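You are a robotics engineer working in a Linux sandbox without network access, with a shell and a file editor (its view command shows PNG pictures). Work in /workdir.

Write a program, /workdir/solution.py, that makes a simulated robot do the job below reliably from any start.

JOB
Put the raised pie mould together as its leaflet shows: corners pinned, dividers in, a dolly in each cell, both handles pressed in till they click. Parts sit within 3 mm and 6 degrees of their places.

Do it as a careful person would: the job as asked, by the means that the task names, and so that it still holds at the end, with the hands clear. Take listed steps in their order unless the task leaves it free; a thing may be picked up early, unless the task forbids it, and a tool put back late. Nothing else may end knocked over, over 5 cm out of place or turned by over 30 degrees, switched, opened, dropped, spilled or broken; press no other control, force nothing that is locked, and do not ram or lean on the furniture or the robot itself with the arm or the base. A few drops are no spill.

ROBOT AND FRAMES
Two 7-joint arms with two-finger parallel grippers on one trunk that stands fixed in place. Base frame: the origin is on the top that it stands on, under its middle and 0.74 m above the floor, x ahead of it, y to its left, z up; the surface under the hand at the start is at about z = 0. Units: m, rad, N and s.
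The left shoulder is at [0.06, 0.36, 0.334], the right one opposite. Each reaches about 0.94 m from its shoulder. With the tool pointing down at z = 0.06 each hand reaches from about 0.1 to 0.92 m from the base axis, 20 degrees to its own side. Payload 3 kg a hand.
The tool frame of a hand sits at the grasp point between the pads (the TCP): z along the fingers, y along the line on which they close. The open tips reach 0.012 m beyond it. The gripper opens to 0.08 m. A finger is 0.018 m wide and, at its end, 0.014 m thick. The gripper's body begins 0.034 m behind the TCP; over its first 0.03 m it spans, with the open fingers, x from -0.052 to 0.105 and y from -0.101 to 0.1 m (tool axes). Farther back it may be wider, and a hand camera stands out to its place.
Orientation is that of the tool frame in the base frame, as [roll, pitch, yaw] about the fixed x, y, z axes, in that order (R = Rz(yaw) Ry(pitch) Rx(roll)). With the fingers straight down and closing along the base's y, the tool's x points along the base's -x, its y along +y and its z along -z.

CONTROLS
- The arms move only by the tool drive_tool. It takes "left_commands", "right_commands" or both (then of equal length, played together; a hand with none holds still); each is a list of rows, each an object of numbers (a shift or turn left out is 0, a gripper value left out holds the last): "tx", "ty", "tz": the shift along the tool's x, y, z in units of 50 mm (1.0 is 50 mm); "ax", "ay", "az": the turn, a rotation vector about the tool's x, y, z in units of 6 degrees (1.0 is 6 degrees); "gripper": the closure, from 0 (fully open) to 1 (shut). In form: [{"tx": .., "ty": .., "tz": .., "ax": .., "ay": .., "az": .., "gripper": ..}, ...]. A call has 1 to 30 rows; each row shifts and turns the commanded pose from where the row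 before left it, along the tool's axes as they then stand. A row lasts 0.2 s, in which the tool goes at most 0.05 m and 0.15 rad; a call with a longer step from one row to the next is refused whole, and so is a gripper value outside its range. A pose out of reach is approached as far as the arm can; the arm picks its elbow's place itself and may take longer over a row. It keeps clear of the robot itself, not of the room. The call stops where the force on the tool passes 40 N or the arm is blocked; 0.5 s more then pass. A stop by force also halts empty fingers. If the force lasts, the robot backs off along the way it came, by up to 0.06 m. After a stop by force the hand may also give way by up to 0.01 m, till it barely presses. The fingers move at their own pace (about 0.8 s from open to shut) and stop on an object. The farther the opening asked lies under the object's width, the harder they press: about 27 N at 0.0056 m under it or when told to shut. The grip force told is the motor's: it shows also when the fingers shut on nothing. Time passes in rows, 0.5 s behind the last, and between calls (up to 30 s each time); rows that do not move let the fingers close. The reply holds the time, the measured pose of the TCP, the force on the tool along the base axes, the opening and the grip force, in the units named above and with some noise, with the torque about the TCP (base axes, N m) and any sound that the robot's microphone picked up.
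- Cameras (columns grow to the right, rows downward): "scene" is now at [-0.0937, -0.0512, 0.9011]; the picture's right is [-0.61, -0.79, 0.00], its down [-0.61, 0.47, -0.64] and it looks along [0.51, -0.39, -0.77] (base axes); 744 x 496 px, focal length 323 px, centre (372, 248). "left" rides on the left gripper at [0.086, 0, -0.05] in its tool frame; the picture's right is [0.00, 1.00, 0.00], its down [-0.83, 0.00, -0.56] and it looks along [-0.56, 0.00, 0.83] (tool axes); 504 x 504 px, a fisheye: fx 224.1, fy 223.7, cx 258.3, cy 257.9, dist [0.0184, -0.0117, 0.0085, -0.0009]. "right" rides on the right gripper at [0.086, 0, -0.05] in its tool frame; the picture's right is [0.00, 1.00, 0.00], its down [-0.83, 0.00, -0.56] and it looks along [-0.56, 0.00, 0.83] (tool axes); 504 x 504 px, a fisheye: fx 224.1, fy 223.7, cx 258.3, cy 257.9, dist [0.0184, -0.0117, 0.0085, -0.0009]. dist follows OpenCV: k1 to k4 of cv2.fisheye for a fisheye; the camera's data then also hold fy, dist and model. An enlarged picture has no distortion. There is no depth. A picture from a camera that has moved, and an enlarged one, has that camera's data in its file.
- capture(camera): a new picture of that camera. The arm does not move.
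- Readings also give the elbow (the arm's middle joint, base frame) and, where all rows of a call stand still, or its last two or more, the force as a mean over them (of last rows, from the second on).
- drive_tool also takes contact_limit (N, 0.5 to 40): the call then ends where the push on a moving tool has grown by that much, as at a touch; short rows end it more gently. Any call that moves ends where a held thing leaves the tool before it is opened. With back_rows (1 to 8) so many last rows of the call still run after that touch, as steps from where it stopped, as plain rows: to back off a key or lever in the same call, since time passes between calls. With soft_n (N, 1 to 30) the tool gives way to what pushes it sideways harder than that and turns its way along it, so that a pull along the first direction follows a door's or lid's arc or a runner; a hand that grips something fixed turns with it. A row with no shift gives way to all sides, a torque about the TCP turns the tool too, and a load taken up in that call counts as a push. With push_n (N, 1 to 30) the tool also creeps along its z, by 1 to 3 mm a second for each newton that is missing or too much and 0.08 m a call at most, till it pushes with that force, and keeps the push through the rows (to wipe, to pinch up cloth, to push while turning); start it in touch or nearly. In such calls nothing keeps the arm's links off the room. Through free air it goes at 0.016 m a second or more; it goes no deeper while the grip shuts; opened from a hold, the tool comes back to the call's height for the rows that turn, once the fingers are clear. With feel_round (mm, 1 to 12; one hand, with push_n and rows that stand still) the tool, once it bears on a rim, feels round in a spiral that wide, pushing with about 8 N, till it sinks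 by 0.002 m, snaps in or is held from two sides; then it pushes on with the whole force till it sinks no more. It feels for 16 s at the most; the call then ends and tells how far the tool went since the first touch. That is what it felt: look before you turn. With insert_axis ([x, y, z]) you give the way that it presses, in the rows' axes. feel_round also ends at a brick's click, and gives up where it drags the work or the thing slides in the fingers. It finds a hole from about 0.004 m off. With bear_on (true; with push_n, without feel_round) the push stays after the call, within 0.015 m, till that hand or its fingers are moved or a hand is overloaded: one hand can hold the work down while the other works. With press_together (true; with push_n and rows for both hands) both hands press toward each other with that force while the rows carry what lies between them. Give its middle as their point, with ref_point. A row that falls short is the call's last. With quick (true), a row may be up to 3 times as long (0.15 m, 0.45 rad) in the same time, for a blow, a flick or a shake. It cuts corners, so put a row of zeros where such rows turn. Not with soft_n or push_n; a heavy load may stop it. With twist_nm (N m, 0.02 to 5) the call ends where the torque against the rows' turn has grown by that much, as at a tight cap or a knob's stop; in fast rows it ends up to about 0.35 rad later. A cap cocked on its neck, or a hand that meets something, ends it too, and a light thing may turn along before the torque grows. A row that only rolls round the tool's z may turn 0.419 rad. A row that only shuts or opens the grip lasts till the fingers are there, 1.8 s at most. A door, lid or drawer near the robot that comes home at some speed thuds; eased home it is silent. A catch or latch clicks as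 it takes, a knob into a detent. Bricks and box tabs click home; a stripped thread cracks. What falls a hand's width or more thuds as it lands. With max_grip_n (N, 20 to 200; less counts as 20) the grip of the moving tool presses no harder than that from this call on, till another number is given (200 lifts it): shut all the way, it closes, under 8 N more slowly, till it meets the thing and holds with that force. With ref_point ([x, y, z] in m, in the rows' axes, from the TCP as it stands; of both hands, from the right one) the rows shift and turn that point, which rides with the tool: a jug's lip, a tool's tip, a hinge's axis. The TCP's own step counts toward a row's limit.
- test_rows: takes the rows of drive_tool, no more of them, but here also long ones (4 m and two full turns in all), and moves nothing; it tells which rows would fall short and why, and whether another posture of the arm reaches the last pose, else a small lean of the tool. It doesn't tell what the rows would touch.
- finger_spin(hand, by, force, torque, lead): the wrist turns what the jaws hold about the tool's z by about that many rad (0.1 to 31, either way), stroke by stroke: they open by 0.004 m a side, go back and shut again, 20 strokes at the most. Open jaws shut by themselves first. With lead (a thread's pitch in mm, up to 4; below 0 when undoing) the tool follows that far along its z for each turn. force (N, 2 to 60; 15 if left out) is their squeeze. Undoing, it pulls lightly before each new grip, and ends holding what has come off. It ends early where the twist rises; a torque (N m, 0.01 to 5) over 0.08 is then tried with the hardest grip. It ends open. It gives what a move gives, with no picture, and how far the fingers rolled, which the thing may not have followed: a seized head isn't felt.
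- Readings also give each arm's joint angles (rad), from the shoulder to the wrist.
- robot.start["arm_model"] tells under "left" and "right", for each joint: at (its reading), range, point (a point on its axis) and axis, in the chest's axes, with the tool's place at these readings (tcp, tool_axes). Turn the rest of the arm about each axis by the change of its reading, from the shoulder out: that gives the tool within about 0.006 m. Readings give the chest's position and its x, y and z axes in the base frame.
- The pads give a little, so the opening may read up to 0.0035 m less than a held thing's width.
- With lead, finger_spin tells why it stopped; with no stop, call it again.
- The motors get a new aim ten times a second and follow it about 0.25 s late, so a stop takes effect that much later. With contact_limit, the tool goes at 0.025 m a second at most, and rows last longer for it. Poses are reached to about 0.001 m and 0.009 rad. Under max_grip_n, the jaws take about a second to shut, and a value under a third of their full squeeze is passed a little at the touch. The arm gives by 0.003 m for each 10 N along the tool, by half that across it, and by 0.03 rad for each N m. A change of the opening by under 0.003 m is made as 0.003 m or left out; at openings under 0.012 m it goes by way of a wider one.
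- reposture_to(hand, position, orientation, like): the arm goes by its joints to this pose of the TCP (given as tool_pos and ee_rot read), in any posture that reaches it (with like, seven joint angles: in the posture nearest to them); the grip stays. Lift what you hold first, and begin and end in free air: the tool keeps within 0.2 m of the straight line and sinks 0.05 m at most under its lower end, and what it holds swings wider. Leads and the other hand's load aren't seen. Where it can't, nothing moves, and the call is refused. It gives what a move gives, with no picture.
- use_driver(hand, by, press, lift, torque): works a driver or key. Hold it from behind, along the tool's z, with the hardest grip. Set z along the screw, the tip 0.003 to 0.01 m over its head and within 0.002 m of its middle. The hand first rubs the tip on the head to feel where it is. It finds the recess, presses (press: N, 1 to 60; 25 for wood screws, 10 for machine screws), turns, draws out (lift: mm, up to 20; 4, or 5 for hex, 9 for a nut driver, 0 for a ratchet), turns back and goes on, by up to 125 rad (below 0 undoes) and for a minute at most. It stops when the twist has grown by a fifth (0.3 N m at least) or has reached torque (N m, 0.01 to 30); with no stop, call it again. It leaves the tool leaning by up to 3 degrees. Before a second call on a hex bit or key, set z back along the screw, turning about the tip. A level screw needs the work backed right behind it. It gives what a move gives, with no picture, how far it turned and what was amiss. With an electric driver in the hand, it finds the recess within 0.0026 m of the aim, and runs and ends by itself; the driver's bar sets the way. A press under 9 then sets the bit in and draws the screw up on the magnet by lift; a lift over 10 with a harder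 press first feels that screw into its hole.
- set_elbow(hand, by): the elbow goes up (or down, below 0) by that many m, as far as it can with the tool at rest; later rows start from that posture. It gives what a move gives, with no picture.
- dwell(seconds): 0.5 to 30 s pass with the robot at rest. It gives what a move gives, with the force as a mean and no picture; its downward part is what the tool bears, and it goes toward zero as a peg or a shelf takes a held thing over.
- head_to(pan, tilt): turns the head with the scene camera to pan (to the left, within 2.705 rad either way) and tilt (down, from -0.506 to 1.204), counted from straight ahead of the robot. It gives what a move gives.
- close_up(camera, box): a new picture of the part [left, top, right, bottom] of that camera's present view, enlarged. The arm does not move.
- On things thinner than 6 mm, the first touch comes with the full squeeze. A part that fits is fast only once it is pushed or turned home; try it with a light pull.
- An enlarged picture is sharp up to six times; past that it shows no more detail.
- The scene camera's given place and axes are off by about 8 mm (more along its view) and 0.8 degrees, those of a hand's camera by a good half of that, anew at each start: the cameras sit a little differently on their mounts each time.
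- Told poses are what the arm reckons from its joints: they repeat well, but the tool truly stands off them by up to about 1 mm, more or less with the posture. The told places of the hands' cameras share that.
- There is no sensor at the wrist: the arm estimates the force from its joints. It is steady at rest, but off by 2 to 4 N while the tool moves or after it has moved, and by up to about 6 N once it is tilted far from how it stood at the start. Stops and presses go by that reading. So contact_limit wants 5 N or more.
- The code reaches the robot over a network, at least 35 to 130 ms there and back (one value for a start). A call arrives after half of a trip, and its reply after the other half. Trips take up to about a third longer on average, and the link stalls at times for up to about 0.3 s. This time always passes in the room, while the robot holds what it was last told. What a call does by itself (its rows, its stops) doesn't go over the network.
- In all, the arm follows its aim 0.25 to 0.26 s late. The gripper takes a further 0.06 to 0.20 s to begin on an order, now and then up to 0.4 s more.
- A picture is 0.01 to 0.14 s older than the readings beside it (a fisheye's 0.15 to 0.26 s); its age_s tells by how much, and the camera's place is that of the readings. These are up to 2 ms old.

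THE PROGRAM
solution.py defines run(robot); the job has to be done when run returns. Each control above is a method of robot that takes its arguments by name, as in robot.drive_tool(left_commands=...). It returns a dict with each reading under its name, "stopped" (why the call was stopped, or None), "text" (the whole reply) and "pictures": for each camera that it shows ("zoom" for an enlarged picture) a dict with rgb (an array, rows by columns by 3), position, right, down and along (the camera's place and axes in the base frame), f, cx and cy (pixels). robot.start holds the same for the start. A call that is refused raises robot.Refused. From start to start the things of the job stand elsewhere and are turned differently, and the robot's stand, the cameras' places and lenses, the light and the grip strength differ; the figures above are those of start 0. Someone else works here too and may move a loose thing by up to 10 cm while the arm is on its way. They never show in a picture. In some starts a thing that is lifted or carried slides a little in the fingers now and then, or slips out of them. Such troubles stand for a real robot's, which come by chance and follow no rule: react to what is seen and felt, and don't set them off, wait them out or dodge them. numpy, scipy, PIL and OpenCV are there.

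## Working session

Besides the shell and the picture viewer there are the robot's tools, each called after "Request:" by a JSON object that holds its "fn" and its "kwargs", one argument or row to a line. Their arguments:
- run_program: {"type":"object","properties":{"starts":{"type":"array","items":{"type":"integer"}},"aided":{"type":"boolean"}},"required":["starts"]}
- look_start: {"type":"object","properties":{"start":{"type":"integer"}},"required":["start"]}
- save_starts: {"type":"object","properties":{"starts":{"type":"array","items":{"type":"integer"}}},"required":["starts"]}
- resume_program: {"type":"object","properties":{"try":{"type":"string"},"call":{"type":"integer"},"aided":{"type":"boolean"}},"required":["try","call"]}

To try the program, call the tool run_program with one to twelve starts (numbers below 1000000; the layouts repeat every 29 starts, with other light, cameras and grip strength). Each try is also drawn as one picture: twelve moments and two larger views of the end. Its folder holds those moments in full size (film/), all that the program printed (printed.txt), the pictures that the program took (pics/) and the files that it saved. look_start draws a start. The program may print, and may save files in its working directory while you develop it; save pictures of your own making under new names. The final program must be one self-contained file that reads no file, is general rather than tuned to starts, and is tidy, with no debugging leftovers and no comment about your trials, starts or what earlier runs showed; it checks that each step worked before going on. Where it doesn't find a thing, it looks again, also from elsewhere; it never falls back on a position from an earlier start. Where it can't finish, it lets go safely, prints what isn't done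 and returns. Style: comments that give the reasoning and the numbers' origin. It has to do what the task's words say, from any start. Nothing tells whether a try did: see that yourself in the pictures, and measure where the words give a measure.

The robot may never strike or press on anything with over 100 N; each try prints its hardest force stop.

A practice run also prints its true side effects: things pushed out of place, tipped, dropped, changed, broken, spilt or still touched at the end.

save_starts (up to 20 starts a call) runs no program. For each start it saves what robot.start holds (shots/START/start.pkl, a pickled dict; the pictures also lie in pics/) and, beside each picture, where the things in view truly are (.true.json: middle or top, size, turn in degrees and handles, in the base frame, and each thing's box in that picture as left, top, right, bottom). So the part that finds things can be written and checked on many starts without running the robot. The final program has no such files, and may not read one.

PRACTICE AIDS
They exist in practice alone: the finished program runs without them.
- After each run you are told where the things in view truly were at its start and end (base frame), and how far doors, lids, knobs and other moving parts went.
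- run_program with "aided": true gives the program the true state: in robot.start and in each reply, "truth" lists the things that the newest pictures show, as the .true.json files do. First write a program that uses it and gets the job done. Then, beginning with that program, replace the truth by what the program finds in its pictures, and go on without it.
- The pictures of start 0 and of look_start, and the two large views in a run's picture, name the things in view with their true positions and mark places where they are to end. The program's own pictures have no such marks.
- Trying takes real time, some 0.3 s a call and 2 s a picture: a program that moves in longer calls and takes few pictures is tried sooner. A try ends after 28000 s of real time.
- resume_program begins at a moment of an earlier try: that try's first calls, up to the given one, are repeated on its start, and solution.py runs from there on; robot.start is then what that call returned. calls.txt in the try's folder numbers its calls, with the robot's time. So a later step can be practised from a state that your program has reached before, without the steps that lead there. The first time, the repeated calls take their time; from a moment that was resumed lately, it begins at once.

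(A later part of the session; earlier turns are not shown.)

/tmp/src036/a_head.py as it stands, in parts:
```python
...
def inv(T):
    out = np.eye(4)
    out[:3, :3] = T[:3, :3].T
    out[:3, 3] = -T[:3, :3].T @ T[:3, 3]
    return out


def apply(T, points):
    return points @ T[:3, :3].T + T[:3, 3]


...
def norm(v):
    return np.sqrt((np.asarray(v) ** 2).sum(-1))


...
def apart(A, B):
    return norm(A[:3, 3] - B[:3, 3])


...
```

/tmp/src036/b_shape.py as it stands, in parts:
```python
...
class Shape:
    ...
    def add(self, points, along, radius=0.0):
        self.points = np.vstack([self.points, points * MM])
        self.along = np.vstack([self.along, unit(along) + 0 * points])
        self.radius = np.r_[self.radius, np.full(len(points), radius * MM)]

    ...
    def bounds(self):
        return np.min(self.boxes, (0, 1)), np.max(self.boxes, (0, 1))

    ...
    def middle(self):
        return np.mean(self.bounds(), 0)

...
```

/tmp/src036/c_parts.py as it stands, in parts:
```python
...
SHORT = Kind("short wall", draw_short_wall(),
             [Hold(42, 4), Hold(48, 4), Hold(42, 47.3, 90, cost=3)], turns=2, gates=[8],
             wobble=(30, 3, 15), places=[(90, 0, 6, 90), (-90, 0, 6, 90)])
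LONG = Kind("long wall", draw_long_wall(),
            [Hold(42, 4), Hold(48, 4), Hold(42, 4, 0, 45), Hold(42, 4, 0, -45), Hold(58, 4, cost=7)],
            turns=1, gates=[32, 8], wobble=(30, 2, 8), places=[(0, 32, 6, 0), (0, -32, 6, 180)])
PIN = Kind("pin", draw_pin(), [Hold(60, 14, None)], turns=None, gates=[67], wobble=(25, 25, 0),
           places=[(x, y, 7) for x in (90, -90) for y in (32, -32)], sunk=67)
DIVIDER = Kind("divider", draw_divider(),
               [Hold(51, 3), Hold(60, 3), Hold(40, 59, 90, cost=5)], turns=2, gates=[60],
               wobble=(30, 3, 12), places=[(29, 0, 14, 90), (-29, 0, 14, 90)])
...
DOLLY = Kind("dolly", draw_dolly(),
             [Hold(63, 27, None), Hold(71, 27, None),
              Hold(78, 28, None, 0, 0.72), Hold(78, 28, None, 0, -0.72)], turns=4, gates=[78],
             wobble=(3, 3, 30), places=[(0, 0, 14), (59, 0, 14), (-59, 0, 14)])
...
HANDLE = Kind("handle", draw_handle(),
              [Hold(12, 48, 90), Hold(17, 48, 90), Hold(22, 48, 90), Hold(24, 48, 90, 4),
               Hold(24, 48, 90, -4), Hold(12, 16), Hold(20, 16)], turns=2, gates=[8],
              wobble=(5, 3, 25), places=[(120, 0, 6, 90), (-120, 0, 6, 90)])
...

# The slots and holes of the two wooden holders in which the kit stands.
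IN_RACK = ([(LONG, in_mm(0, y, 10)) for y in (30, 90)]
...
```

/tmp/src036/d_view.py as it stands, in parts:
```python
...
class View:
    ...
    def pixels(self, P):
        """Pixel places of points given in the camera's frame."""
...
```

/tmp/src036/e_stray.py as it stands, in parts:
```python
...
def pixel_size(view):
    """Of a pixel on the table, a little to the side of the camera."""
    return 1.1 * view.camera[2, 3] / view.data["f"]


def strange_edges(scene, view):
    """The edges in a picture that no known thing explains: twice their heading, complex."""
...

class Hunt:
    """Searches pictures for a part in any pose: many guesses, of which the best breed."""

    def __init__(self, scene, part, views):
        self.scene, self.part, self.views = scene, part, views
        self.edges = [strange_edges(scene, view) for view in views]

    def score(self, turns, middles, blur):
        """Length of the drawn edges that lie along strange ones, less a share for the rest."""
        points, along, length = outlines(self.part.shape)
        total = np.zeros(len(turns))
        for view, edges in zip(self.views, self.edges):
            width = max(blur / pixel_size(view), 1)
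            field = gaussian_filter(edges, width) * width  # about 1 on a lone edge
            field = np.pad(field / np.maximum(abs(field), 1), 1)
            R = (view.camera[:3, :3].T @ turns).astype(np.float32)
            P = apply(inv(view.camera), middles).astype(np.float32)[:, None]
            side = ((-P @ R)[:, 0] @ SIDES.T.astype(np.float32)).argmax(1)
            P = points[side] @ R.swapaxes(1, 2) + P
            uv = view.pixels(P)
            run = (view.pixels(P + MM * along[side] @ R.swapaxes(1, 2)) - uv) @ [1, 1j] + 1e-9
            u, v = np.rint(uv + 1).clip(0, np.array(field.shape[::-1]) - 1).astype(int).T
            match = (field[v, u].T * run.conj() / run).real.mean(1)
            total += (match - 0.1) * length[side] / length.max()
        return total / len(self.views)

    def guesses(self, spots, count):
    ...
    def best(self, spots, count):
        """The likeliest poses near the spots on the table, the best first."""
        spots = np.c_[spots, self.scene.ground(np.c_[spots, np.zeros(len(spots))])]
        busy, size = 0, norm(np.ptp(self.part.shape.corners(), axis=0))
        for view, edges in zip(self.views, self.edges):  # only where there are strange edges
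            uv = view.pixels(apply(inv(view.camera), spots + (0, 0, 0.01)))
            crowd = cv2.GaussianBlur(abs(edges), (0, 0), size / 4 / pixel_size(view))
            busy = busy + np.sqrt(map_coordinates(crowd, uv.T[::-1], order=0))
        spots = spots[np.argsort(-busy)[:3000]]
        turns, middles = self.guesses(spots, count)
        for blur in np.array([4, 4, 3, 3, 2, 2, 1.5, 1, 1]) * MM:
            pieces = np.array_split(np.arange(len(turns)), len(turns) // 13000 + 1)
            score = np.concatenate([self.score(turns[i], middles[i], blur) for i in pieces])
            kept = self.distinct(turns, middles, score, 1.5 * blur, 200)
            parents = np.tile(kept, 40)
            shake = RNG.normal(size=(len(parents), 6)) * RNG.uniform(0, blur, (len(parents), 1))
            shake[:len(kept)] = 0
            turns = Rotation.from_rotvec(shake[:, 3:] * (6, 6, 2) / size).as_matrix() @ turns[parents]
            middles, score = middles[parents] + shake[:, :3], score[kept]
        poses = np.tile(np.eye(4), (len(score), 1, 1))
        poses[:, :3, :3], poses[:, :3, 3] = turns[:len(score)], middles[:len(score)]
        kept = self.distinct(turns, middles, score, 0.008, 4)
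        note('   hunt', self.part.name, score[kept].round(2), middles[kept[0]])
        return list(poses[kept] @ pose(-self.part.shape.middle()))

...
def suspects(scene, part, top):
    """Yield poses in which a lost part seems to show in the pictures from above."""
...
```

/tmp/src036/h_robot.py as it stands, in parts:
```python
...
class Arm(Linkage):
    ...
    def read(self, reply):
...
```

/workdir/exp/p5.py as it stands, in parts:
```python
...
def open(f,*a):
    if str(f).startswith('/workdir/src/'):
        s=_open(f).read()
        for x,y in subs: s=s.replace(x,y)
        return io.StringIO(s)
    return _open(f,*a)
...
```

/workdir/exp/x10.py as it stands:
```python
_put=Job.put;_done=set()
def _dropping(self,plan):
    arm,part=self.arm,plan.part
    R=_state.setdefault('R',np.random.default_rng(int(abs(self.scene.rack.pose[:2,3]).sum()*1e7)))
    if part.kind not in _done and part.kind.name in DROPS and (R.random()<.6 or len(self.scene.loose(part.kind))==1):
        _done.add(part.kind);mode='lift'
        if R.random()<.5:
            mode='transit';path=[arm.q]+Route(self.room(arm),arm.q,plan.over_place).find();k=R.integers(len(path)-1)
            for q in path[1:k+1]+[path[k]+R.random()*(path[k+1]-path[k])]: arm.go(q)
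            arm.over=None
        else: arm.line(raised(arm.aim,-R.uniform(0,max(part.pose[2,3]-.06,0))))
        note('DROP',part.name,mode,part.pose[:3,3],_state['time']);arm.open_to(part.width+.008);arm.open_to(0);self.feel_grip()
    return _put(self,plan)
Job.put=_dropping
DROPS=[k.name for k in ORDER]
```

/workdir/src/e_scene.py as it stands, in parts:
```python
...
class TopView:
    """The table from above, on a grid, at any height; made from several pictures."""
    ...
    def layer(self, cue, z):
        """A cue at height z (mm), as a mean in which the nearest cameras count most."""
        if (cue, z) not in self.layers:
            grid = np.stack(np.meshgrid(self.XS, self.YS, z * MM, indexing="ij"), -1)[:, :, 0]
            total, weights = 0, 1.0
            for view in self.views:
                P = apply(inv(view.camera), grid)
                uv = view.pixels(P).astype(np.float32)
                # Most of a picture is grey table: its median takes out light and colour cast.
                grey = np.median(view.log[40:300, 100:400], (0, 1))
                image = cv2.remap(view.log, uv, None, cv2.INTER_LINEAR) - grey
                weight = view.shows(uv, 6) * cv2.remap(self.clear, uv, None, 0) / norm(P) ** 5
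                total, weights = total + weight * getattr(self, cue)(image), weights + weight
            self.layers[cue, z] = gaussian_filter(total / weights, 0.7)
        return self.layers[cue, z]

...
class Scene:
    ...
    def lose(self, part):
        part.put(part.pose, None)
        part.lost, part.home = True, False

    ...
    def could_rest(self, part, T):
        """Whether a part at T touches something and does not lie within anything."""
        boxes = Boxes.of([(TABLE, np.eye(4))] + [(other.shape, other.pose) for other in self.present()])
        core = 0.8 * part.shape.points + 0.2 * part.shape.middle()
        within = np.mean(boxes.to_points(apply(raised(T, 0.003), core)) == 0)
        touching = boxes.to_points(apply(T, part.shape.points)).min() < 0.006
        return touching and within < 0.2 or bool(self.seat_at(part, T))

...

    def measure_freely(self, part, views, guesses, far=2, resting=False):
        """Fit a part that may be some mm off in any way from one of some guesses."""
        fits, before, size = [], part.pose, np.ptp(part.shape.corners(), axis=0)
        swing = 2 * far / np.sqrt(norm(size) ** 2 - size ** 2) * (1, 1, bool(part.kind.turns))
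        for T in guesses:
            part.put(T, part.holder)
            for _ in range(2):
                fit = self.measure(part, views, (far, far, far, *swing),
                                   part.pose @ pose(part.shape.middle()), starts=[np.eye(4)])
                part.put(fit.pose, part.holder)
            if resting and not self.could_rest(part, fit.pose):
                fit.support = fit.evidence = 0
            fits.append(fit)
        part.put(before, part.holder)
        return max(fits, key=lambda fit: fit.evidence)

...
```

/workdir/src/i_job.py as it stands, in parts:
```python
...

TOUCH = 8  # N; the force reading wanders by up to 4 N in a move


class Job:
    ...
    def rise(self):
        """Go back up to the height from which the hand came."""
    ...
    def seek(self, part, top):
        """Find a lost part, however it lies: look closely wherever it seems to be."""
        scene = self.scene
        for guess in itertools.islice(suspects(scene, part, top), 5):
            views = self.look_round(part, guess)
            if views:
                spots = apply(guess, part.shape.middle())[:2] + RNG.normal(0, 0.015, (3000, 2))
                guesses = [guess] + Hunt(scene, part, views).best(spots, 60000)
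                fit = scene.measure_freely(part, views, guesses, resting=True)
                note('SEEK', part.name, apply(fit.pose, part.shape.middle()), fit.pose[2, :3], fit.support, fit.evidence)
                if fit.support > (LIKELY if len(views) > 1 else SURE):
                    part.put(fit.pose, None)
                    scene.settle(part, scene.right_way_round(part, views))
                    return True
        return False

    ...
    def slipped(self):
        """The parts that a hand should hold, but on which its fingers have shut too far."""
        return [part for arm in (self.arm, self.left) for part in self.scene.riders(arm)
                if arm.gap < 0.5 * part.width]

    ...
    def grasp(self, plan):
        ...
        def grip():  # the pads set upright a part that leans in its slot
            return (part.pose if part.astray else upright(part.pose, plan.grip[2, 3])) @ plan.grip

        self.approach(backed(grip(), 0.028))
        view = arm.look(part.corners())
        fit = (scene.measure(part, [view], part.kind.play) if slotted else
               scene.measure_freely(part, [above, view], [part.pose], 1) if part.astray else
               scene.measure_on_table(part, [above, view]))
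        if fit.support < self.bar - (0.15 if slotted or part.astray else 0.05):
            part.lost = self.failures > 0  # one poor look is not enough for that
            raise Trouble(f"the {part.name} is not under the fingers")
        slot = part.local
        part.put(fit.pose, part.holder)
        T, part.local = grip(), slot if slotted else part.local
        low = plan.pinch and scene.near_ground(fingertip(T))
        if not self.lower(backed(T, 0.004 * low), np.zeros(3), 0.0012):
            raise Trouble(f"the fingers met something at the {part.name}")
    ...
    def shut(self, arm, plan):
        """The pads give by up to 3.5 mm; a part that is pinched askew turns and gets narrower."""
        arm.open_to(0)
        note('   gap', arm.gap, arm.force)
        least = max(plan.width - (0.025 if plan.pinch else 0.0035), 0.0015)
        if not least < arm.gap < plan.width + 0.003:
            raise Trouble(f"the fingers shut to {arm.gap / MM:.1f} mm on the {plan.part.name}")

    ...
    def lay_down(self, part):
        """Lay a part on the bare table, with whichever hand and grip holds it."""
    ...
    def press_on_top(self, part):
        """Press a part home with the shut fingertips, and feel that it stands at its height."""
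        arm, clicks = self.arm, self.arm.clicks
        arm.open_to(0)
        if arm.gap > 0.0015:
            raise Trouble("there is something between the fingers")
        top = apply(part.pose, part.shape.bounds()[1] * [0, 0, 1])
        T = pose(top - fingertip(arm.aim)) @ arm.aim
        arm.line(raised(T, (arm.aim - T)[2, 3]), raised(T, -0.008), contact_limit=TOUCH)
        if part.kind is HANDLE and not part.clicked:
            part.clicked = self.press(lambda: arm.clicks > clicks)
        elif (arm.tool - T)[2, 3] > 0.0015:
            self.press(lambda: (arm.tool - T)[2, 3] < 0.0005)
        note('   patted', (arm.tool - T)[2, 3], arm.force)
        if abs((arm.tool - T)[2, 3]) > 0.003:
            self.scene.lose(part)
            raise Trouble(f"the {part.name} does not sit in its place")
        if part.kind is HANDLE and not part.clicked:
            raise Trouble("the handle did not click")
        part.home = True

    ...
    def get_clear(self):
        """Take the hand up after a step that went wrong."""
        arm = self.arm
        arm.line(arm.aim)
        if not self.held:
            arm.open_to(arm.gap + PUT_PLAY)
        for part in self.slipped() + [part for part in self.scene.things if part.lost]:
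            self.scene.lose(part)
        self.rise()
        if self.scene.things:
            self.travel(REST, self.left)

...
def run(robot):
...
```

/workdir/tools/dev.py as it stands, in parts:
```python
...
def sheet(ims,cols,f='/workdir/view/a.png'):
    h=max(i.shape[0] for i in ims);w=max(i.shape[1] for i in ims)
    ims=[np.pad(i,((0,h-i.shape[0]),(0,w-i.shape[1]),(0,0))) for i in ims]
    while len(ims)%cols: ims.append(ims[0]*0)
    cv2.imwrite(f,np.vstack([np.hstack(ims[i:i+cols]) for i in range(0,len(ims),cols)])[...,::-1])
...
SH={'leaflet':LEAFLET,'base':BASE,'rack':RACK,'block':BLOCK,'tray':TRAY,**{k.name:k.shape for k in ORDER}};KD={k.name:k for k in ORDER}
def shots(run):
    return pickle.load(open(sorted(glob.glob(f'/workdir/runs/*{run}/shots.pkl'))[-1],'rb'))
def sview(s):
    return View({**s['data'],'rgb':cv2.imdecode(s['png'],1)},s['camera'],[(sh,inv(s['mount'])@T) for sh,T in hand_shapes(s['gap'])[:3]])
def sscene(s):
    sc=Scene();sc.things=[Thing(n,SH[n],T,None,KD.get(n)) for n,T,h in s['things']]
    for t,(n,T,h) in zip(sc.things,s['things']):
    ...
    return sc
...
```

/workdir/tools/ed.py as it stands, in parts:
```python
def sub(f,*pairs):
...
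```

View /workdir/view/a.png

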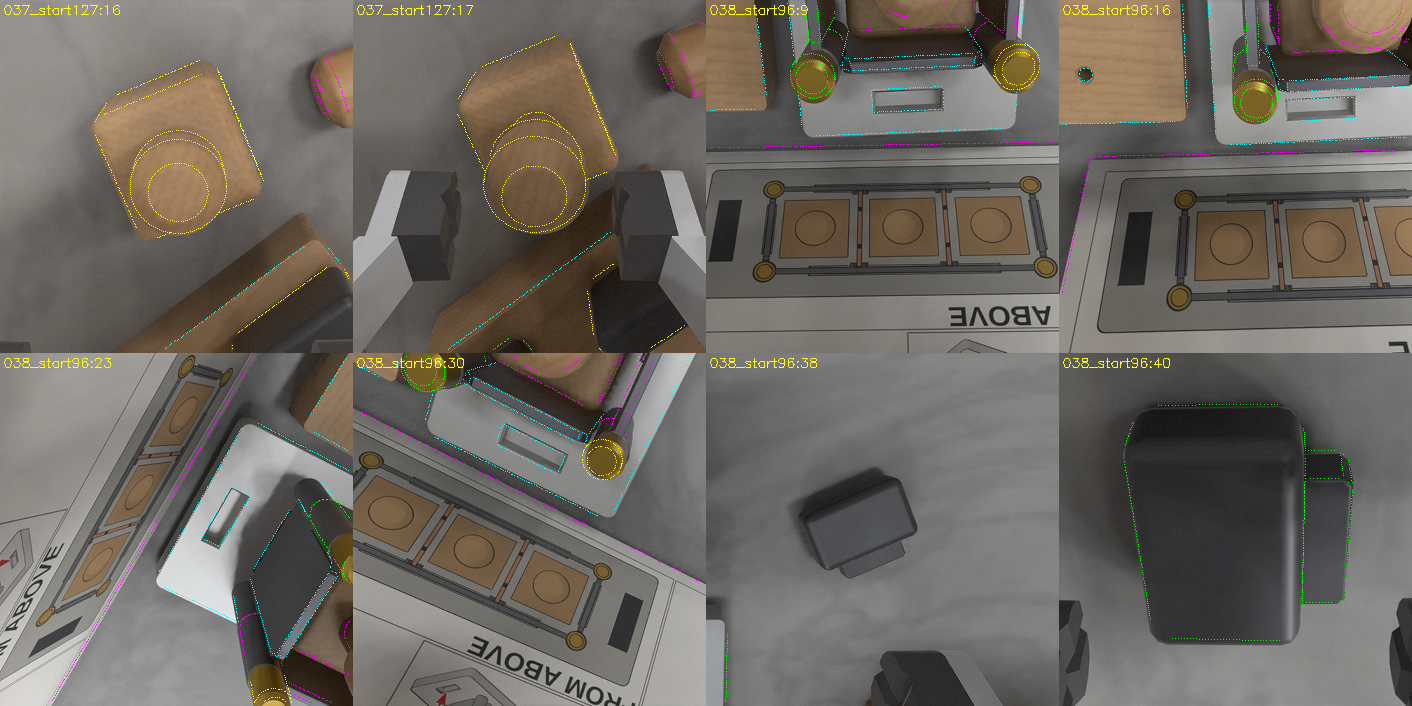

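```bash
cd /workdir; sed -n 1,60p src/d_view.py; cat > exp/a2.py <<'E'
exec(open('/workdir/tools/dev.py').read())
def core(shape):
    lo,hi=max(shape.boxes,key=lambda b:np.prod(b[1]-b[0]));return lo+(hi-lo)*np.array(list(itertools.product((.25,.75),repeat=3)))
for r in sys.argv[1:]:
    S=shots(r);grey=None;done=set()
    for i,s in enumerate(S):
        if s['data'].get('model')=='fisheye' and abs(s['tool'][2,3]-.34)<.01 and s.get('hand','right')=='right':
            grey=np.median(sview(s).log[40:300,100:400],(0,1));ov=i
        for (n,T,h),f in zip(s['things'],s.get('flags',[])):
            key=n,tuple(T[:2,3].round(1))
            if f[1] and not f[0] and not h and key not in done:
                done.add(key);out=[]
                near=min(range(max(ov-2,0),ov+1),key=lambda j:apart(S[j]['camera'],T))
                for j in (near,i-3,i-2,i-1):
                    v=sview(S[j]);uv=v.pixels(apply(inv(v.camera)@T,core(SH[n]))).astype(int).clip(0,np.array(v.log.shape[1::-1])-1)
                    c=v.log[uv[:,1],uv[:,0]]-grey;out.append('%5.2f %5.2f'%(np.median(c.mean(1)),np.median(c[:,0]-c[:,2])))
                print(r,i,'%-10s'%n,' | '.join(out))
E
python exp/a2.py $(cd runs; ls -d 02[5-8]_* 03[3-8]_*)
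```

```text
# -------------------------------------------------------------------------- pictures

class View:
    """One picture, the pose of its camera and the (shape, pose) pairs of the hand in it."""

    def __init__(self, picture, camera, hand=()):
        self.data, self.camera, self.hand = picture, camera, list(hand)
        self.rgb = np.asarray(picture["rgb"])
        # Ratios of brightness do not depend on the light; the 12 keeps grain in the dark low.
        self.log = np.log(self.rgb.astype(np.float32) + 12)
        self.fisheye = picture.get("model") == "fisheye"

    def pixels(self, P):
        """Pixel places of points given in the camera's frame."""
        d = self.data
        if self.fisheye:
            r = np.hypot(P[..., 0], P[..., 1]) + 1e-12
            angle = np.arctan2(r, P[..., 2])
            scale = angle * np.polyval([*d["dist"][::-1], 1], np.minimum(angle, 1.6) ** 2) / r
        else:
            scale = 1 / np.maximum(P[..., 2], 1e-6)
        centre = [d["cx"] - 0.5, d["cy"] - 0.5]  # arrays count from a pixel's middle
        return P[..., :2] * scale[..., None] * [d["f"], d.get("fy", d["f"])] + centre

    def shows(self, uv, rim=4):
        size = np.array(self.rgb.shape[1::-1])
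        inside = np.all((uv > rim) & (uv < size - 1 - rim), -1)
        if self.fisheye:  # the lens draws a disc of 254 px radius
            inside &= norm(uv - [self.data["cx"], self.data["cy"]]) < 252 - rim
        return inside


def seen_edges(view, shape, T, screens):
    """Edge points of a shape (T: shape to camera) that the view shows, 3 px or more apart."""
    eye = inv(T)[:3, 3]
    points = shape.edges_from(eye)
    uv = view.pixels(apply(T, points))
    run = view.pixels(apply(T, points + shape.along * Shape.STEP * MM)) - uv
    length = np.minimum(norm(run), 3) * view.shows(uv)
    keep = np.flatnonzero(np.diff(np.floor(np.cumsum(length) / 3), prepend=0))
    keep = keep[~shape.hides(eye, points[keep], -0.1 * MM)]
    for screen, S in screens:
        keep = keep[~screen.hides(inv(S)[:3, 3], apply(inv(S) @ T, points[keep]), 0.7 * MM)]
    return points[keep], uv[keep], unit(run[keep])


def edge_strength(view, uv, run, reach, taps):
    """Contrast across the drawn edges, from -reach to +reach pixels off them."""
    pitch = reach / (taps // 2)
    blur = max(0.6, 0.6 * float(np.median(pitch)))
    image = cv2.GaussianBlur(view.log, (0, 0), blur)
    steps = (np.arange(taps + 2) - taps // 2 - 1) * pitch[:, None]
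    across = uv[:, None] + steps[..., None] * (run[:, None, ::-1] * [-1, 1])
    profile = 0
    for side in (-1.5, 0, 1.5):
        at = (across + side * run[:, None]).astype(np.float32)
        profile = profile + cv2.remap(image, at, None, cv2.INTER_CUBIC,
                                      borderMode=cv2.BORDER_REPLICATE) / 3
    slope = norm(profile[:, 2:] - profile[:, :-2]) / (2 * pitch[:, None])
    return slope * np.hypot(blur, 0.8)
033_start95 12 long wall  -0.17 -0.15 | -0.46 -0.12 | -0.00 -0.15 | -0.04 -0.14
034_start125 10 short wall -0.62 -0.12 | -0.80 -0.10 | -0.40 -0.14 | -0.83 -0.08
035_start128 14 short wall -0.83 -0.09 | -0.83 -0.09 | -0.91 -0.09 | -0.83 -0.11
035_start128 53 short wall -0.46  0.44 | -0.50  0.56 | -0.55  0.51 | -0.44  0.56
035_start129 16 short wall -0.42 -0.12 | -0.64 -0.09 | -0.16 -0.15 | -0.52 -0.12
035_start129 57 long wall  -0.87  0.36 | -0.55  0.30 | -1.32  0.56 | -1.07  0.51
035_start132 37 long wall  -0.22 -0.10 | -0.00 -0.15 | -0.30 -0.08 | -0.37 -0.09
035_start134 16 short wall  0.33 -0.12 | -0.88 -0.06 |  0.24 -0.13 |  0.14 -0.14
035_start135 42 long wall  -0.32 -0.14 | -0.52 -0.10 |  0.01 -0.15 | -0.33 -0.12
035_start136 14 short wall -0.25 -0.16 | -0.38 -0.17 | -0.13 -0.18 | -0.32 -0.15
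035_start136 53 long wall  -0.87 -0.16 | -0.71 -0.14 | -0.26 -0.19 | -0.29 -0.17
035_start136 118 divider     0.33  0.48 | -0.49  0.63 |  0.28  0.44 | -0.02  0.62
036_start131 10 short wall -0.22 -0.13 | -0.03 -0.16 |  0.12 -0.17 | -0.39 -0.10
037_start127 10 dolly       0.01  0.37 | -0.06  0.38 | -0.13  0.37 |  0.01  0.39
038_start96 33 handle     -0.07 -0.03 | -0.06 -0.04 | -0.07 -0.03 |  0.27 -0.06
038_start96 39 handle     -1.04 -0.15 | -1.16 -0.15 | -0.72 -0.14 | -0.69 -0.14
```

```bash
cd /workdir; cat > exp/a3.py <<'E'
exec(open('/workdir/tools/dev.py').read())
note=lambda *a:None
CASES=[('033_start95',12),('034_start125',10),('035_start128',14),('035_start129',16),('035_start132',37),('035_start134',16),('035_start135',42),('035_start136',14),('035_start136',53),('035_start136',118),('036_start131',10),('036_start131',18),('037_start127',10),('038_start96',39)]
for r,i in CASES[int(sys.argv[1])::2]:
    S=shots(r);ov=lambda s:s['data'].get('model')=='fisheye' and abs(s['tool'][2,3]-.34)<.01 and s.get('hand','right')=='right' and abs(s['tool'][0,3]-.42)<.01
    n,T=[(n,T) for (n,T,h),f in zip(S[i]['things'],S[i]['flags']) if f[1] and not f[0] and not h][-1]
    j=max(k for k in range(i) if ov(S[k]));js=[k for k in range(j-3,j+1) if ov(S[k]) and S[k]['things']]
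    sc=sscene(S[j+1]);sc.first_views=[sview(x) for x in S[:8] if ov(x) and x['gap']<.05 and not x['things']]
    part=next(t for t in sc.things if t.lost and t.name==n);top=TopView([sview(S[k]) for k in js]);out=[];t=time.time()
    for G in itertools.islice(suspects(sc,part,top),5):
        out.append(round(norm(apply(G,part.shape.middle())-apply(T,part.shape.middle()))*1000))
        if out[-1]<25:break
    print(r,i,n,out,'%.0fs'%(time.time()-t),flush=True)
E
export OMP_NUM_THREADS=1; (python exp/a3.py 0 > /tmp/o0 & python exp/a3.py 1 > /tmp/o1; wait); cat /tmp/o0 /tmp/o1
cat > /tmp/e.py <<'E'
exec(open('/workdir/tools/ed.py').read())
sub('c_parts.py','''# The slots and holes of''','''# Least and most of a part's (brightness, red over blue), as logarithms of ratios to the grey
# table's.  The walls' steel is bluish (-0.1), wood (0.4), copper and brass are warm.
BLUISH, BLACK, WARM = ((-9, -9), (0.5, -0.02)), ((-9, -9), (-0.3, 0)), ((-9, 0.2), (9, 9))
COLOURS = {SHORT: BLUISH, LONG: BLUISH, HANDLE: BLACK, PIN: WARM, DIVIDER: WARM, DOLLY: WARM}

# The slots and holes of''')
sub('d_view.py','''    def shows(self''','''    def grey(self):
        """Most of a picture from high above is grey table: its median tells light and colour cast."""
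        return np.median(self.log[40:300, 100:400], (0, 1))

    def shows(self''')
sub('e_scene.py','''                # Most of a picture is grey table: its median takes out light and colour cast.
                grey = np.median(view.log[40:300, 100:400], (0, 1))
                image = cv2.remap(view.log, uv, None, cv2.INTER_LINEAR) - grey
''','''                image = cv2.remap(view.log, uv, None, cv2.INTER_LINEAR) - view.grey()
''')
sub('e_stray.py','''        self.edges = [strange_edges(scene, view) for view in views]
''','''        self.edges = [strange_edges(scene, view) for view in views]
        self.tints = [tinted(view, scene.first_views[0].grey(), *COLOURS[part.kind]) for view in views]
        low, high = max(part.shape.boxes, key=lambda box: np.prod(box[1] - box[0]))
        self.core = low + (high - low) * np.array(list(itertools.product((0.25, 0.75), repeat=3)))

    def colour(self, turns, middles, blur=0):
        """Share of the main body that has the part's colour in the pictures."""
        points, share = (self.core - self.part.shape.middle()) @ turns.swapaxes(1, 2) + middles[:, None], 0
        for view, tint in zip(self.views, self.tints):
            tint = cv2.dilate(tint, np.ones((2 * round(blur / pixel_size(view) / 2) + 1,) * 2))
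            share += sampled(tint, view.pixels(apply(inv(view.camera), points))).mean(1)
        return share / len(self.views)

    def doubts(self, T):
        """Whether the part cannot be at T: in the air, within something, or of the wrong colour."""
        share = self.colour(T[None, :3, :3], apply(T, self.part.shape.middle())[None])[0]
        return share < 0.4 or not self.scene.could_rest(self.part, T)
''','''            field = np.pad(field / np.maximum(abs(field), 1), 1)
''','''            field /= np.maximum(abs(field), 1)
''','''            u, v = np.rint(uv + 1).clip(0, np.array(field.shape[::-1]) - 1).astype(int).T
            match = (field[v, u].T * run.conj() / run).real.mean(1)
''','''            match = (sampled(field, uv) * run.conj() / run).real.mean(1)
''','''        return total / len(self.views)
''','''        return np.maximum(total, 0) * np.sqrt(self.colour(turns, middles, blur) + 0.01)
''','''        for view, edges in zip(self.views, self.edges):  # only where there are strange edges
''','''        for view, edges, tint in zip(self.views, self.edges, self.tints):
            edges = edges * cv2.dilate(tint, np.ones((5, 5)))  # only where strange edges bound its colour
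''','''class Hunt:''','''def tinted(view, grey, least, most):
    """1 for the pixels whose brightness and warmth lie within bounds."""
    image = cv2.GaussianBlur(view.log, (0, 0), 0.8) - grey
    tint = np.dstack([image.mean(2), image[..., 0] - image[..., 2]])
    return np.all((tint > least) & (tint < most), 2).astype(np.float32)


def sampled(field, uv):
    """A field's values at the nearest pixels; 0 outside of the picture."""
    u, v = np.rint(uv + 1).clip(0, np.array(field.shape[::-1]) + 1).astype(int).T
    return np.pad(field, 1)[v, u].T


class Hunt:''')
sub('e_scene.py','''far=2, resting=False):''','''far=2, doubts=None):''','''            if resting and not self.could_rest(part, fit.pose):''','''            if doubts and doubts(fit.pose):''')
sub('i_job.py','''                guesses = [guess] + Hunt(scene, part, views).best(spots, 60000)
                fit = scene.measure_freely(part, views, guesses, resting=True)
''','''                hunt = Hunt(scene, part, views)
                fit = scene.measure_freely(part, views, [guess] + hunt.best(spots, 60000), 2, hunt.doubts)
''','''(0.15 if slotted or part.astray else 0.05):''','''0.15:  # this close, the hand's shadow takes some edges''')
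E
python /tmp/e.py; (python exp/a3.py 0 > /tmp/o0 & python exp/a3.py 1 > /tmp/o1; wait); cat /tmp/o0 /tmp/o1
```

```text
033_start95 12 long wall [579, 2] 6s
035_start128 14 short wall [8] 5s
035_start132 37 long wall [6] 5s
035_start135 42 long wall [1] 5s
035_start136 53 long wall [3] 4s
036_start131 10 short wall [416, 74, 110, 64, 132] 14s
037_start127 10 dolly [500, 3] 6s
034_start125 10 short wall [1] 4s
035_start129 16 short wall [5] 5s
035_start134 16 short wall [4] 4s
035_start136 14 short wall [4] 4s
035_start136 118 divider [5] 4s
036_start131 18 short wall [2] 4s
038_start96 39 handle [3] 5s
033_start95 12 long wall [579, 1] 7s
035_start128 14 short wall [26, 402, 447, 755, 670] 24s
035_start132 37 long wall [5] 5s
035_start135 42 long wall [1] 5s
035_start136 53 long wall [3] 4s
036_start131 10 short wall [416, 16] 4s
037_start127 10 dolly [501, 476, 4] 6s
034_start125 10 short wall [1] 5s
035_start129 16 short wall [4] 5s
035_start134 16 short wall [2] 5s
035_start136 14 short wall [4] 4s
035_start136 118 divider [615, 5] 8s
036_start131 18 short wall [3] 4s
038_start96 39 handle [3] 5s
```

```bash
cd /workdir; cat > exp/a4.py <<'E'
exec(open('/workdir/tools/dev.py').read())
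S=shots('038_start96');ov=lambda s:s['data'].get('model')=='fisheye' and abs(s['tool'][2,3]-.34)<.01 and s.get('hand','right')=='right' and abs(s['tool'][0,3]-.42)<.01
print([(k,bool(s['things']),s['tool'][1,3].round(2),float(s['gap'])) for k,s in enumerate(S[:40]) if ov(s)])
sc=sscene(S[7]);sc.first_views=[sview(x) for x in S[:8] if ov(x) and x['gap']<.05 and not x['things']]
part=next(t for t in sc.things if t.lost);top=TopView([sview(s) for s in S[:7] if ov(s) and s['things']]);print(sc.left,sc.back,sc.side)
note=lambda *a:print(*a) if 'hunt' in a[0] else 0
for G in itertools.islice(suspects(sc,part,top),4):pass
h=Hunt(sc,part,top.views)
sheet([v.rgb for v in top.views]+[np.dstack([abs(e),abs(e),t*.5]).clip(0,1).__mul__(255).astype(np.uint8) for e,t in zip(h.edges,h.tints)],len(top.views))
E
OMP_NUM_THREADS=1 python exp/a4.py; grep hunt runs/038*/log.txt | head -4
```

```text
[(0, False, np.float64(-0.42), 0.04), (1, False, np.float64(-0.42), 0.04), (2, False, np.float64(-0.18), 0.04), (3, False, np.float64(0.08), 0.04), (4, True, np.float64(-0.42), 0.0474), (5, True, np.float64(-0.18), 0.0474), (6, True, np.float64(0.08), 0.0474), (33, True, np.float64(-0.42), 0.0799), (34, True, np.float64(-0.18), 0.0799), (35, True, np.float64(0.08), 0.0799)]
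0.27579932286432984 0.7097571909231335 -0.7269999999999998
   hunt handle [0.25 0.23 0.23 0.22] [ 0.526 -0.44   0.021]
   hunt handle [0.2  0.19 0.19 0.18] [ 0.142 -0.366  0.011]
   hunt handle [0.19 0.18 0.17 0.17] [ 0.583 -0.727  0.013]
   hunt handle [0.17 0.17 0.17 0.16] [0.663 0.165 0.019]
[7]    hunt handle [0.12 0.11 0.11 0.11] [ 0.135 -0.357  0.   ]
[9]    hunt handle [0.12 0.11 0.11 0.1 ] [ 0.119 -0.388  0.013]
[9]    hunt handle [0.11 0.1  0.1  0.1 ] [ 0.522 -0.43   0.04 ]
[12]    hunt handle [0.32 0.31 0.31 0.3 ] [ 0.525 -0.422  0.032]
```

View /workdir/view/a.png

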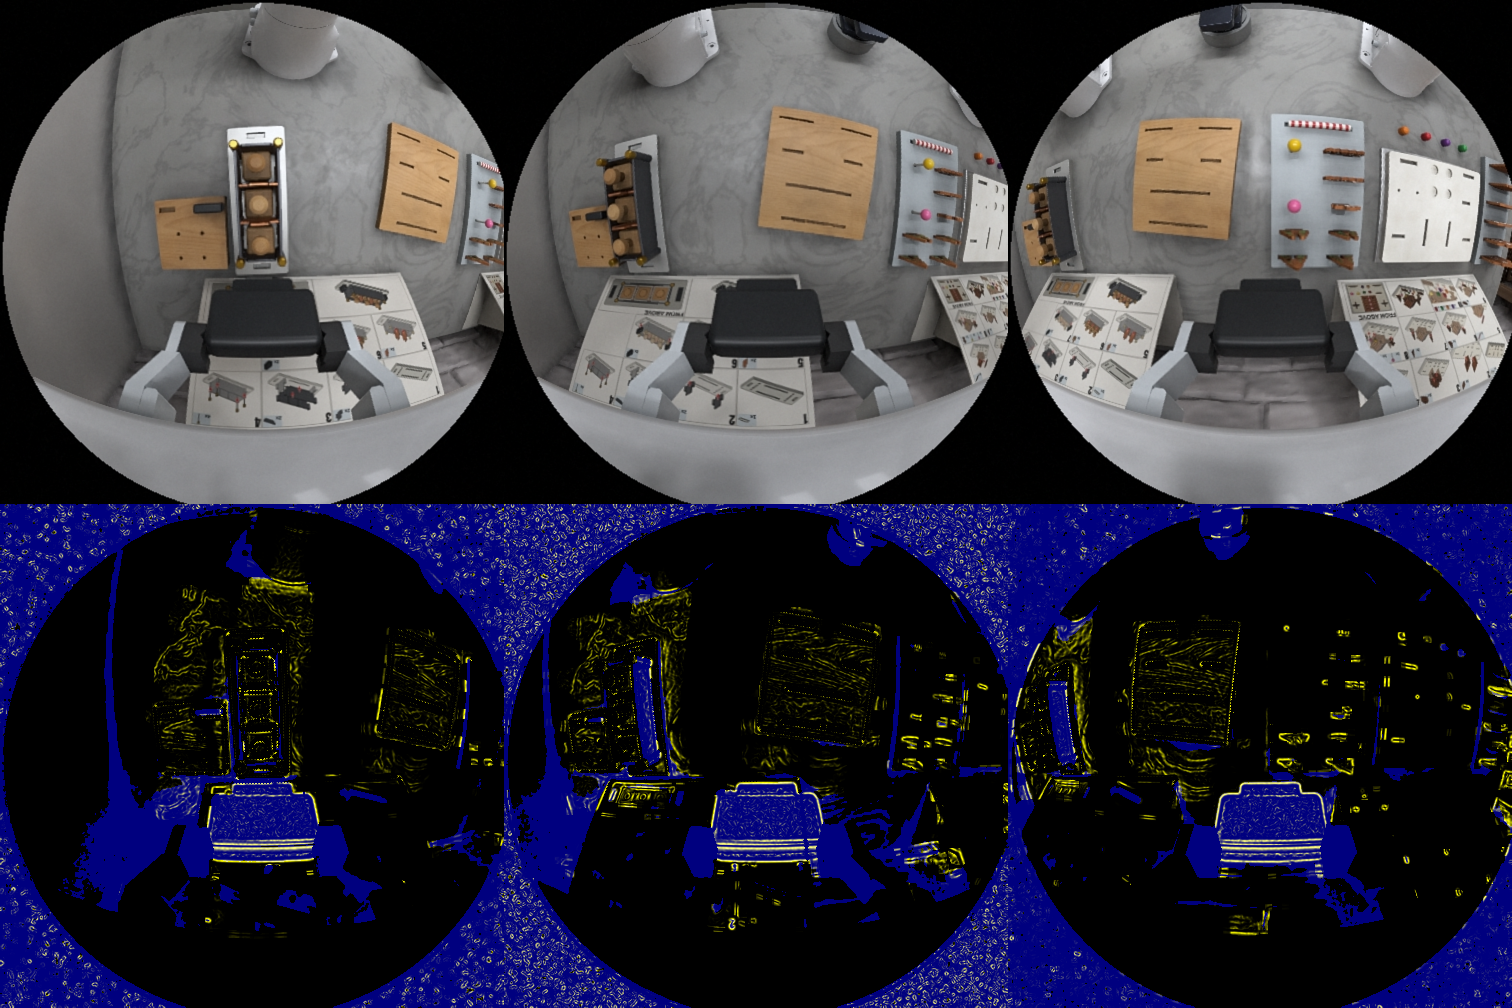

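```bash
cd /workdir; cat > /tmp/e.py <<'E'
exec(open('/workdir/tools/ed.py').read())
sub('i_job.py','''        for part in self.slipped() + [part for part in self.scene.things if part.lost]:
            self.scene.lose(part)
        self.rise()
''','''        for part in self.scene.things:
            if part.lost or part in self.slipped() and part.holder.gap < EMPTY:
                self.scene.lose(part)
        for part in self.slipped():  # it has twisted round, and must not fall from up high
            part.width, part.astray = float(part.holder.gap), True
            self.rise()
            self.lay_down(part)
        self.rise()
''','''        if arm.gap > 0.0015:
''','''        if arm.gap > EMPTY:
''','''else 0.0035), 0.0015)''','''else 0.0035), EMPTY)''','''TOUCH = 8  # N; the force reading wanders by up to 4 N in a move
''','''TOUCH = 8       # N; the force reading wanders by up to 4 N in a move
EMPTY = 0.0015  # fingers that shut further hold nothing: the thinnest part has 3 mm
''')
E
python /tmp/e.py; sed -i "s/^DROPS=.*/DROPS=['pin','divider','dolly','handle']/" exp/x10.py; python tools/build.py dev exp/x10.py
```

```text
(no output)
```

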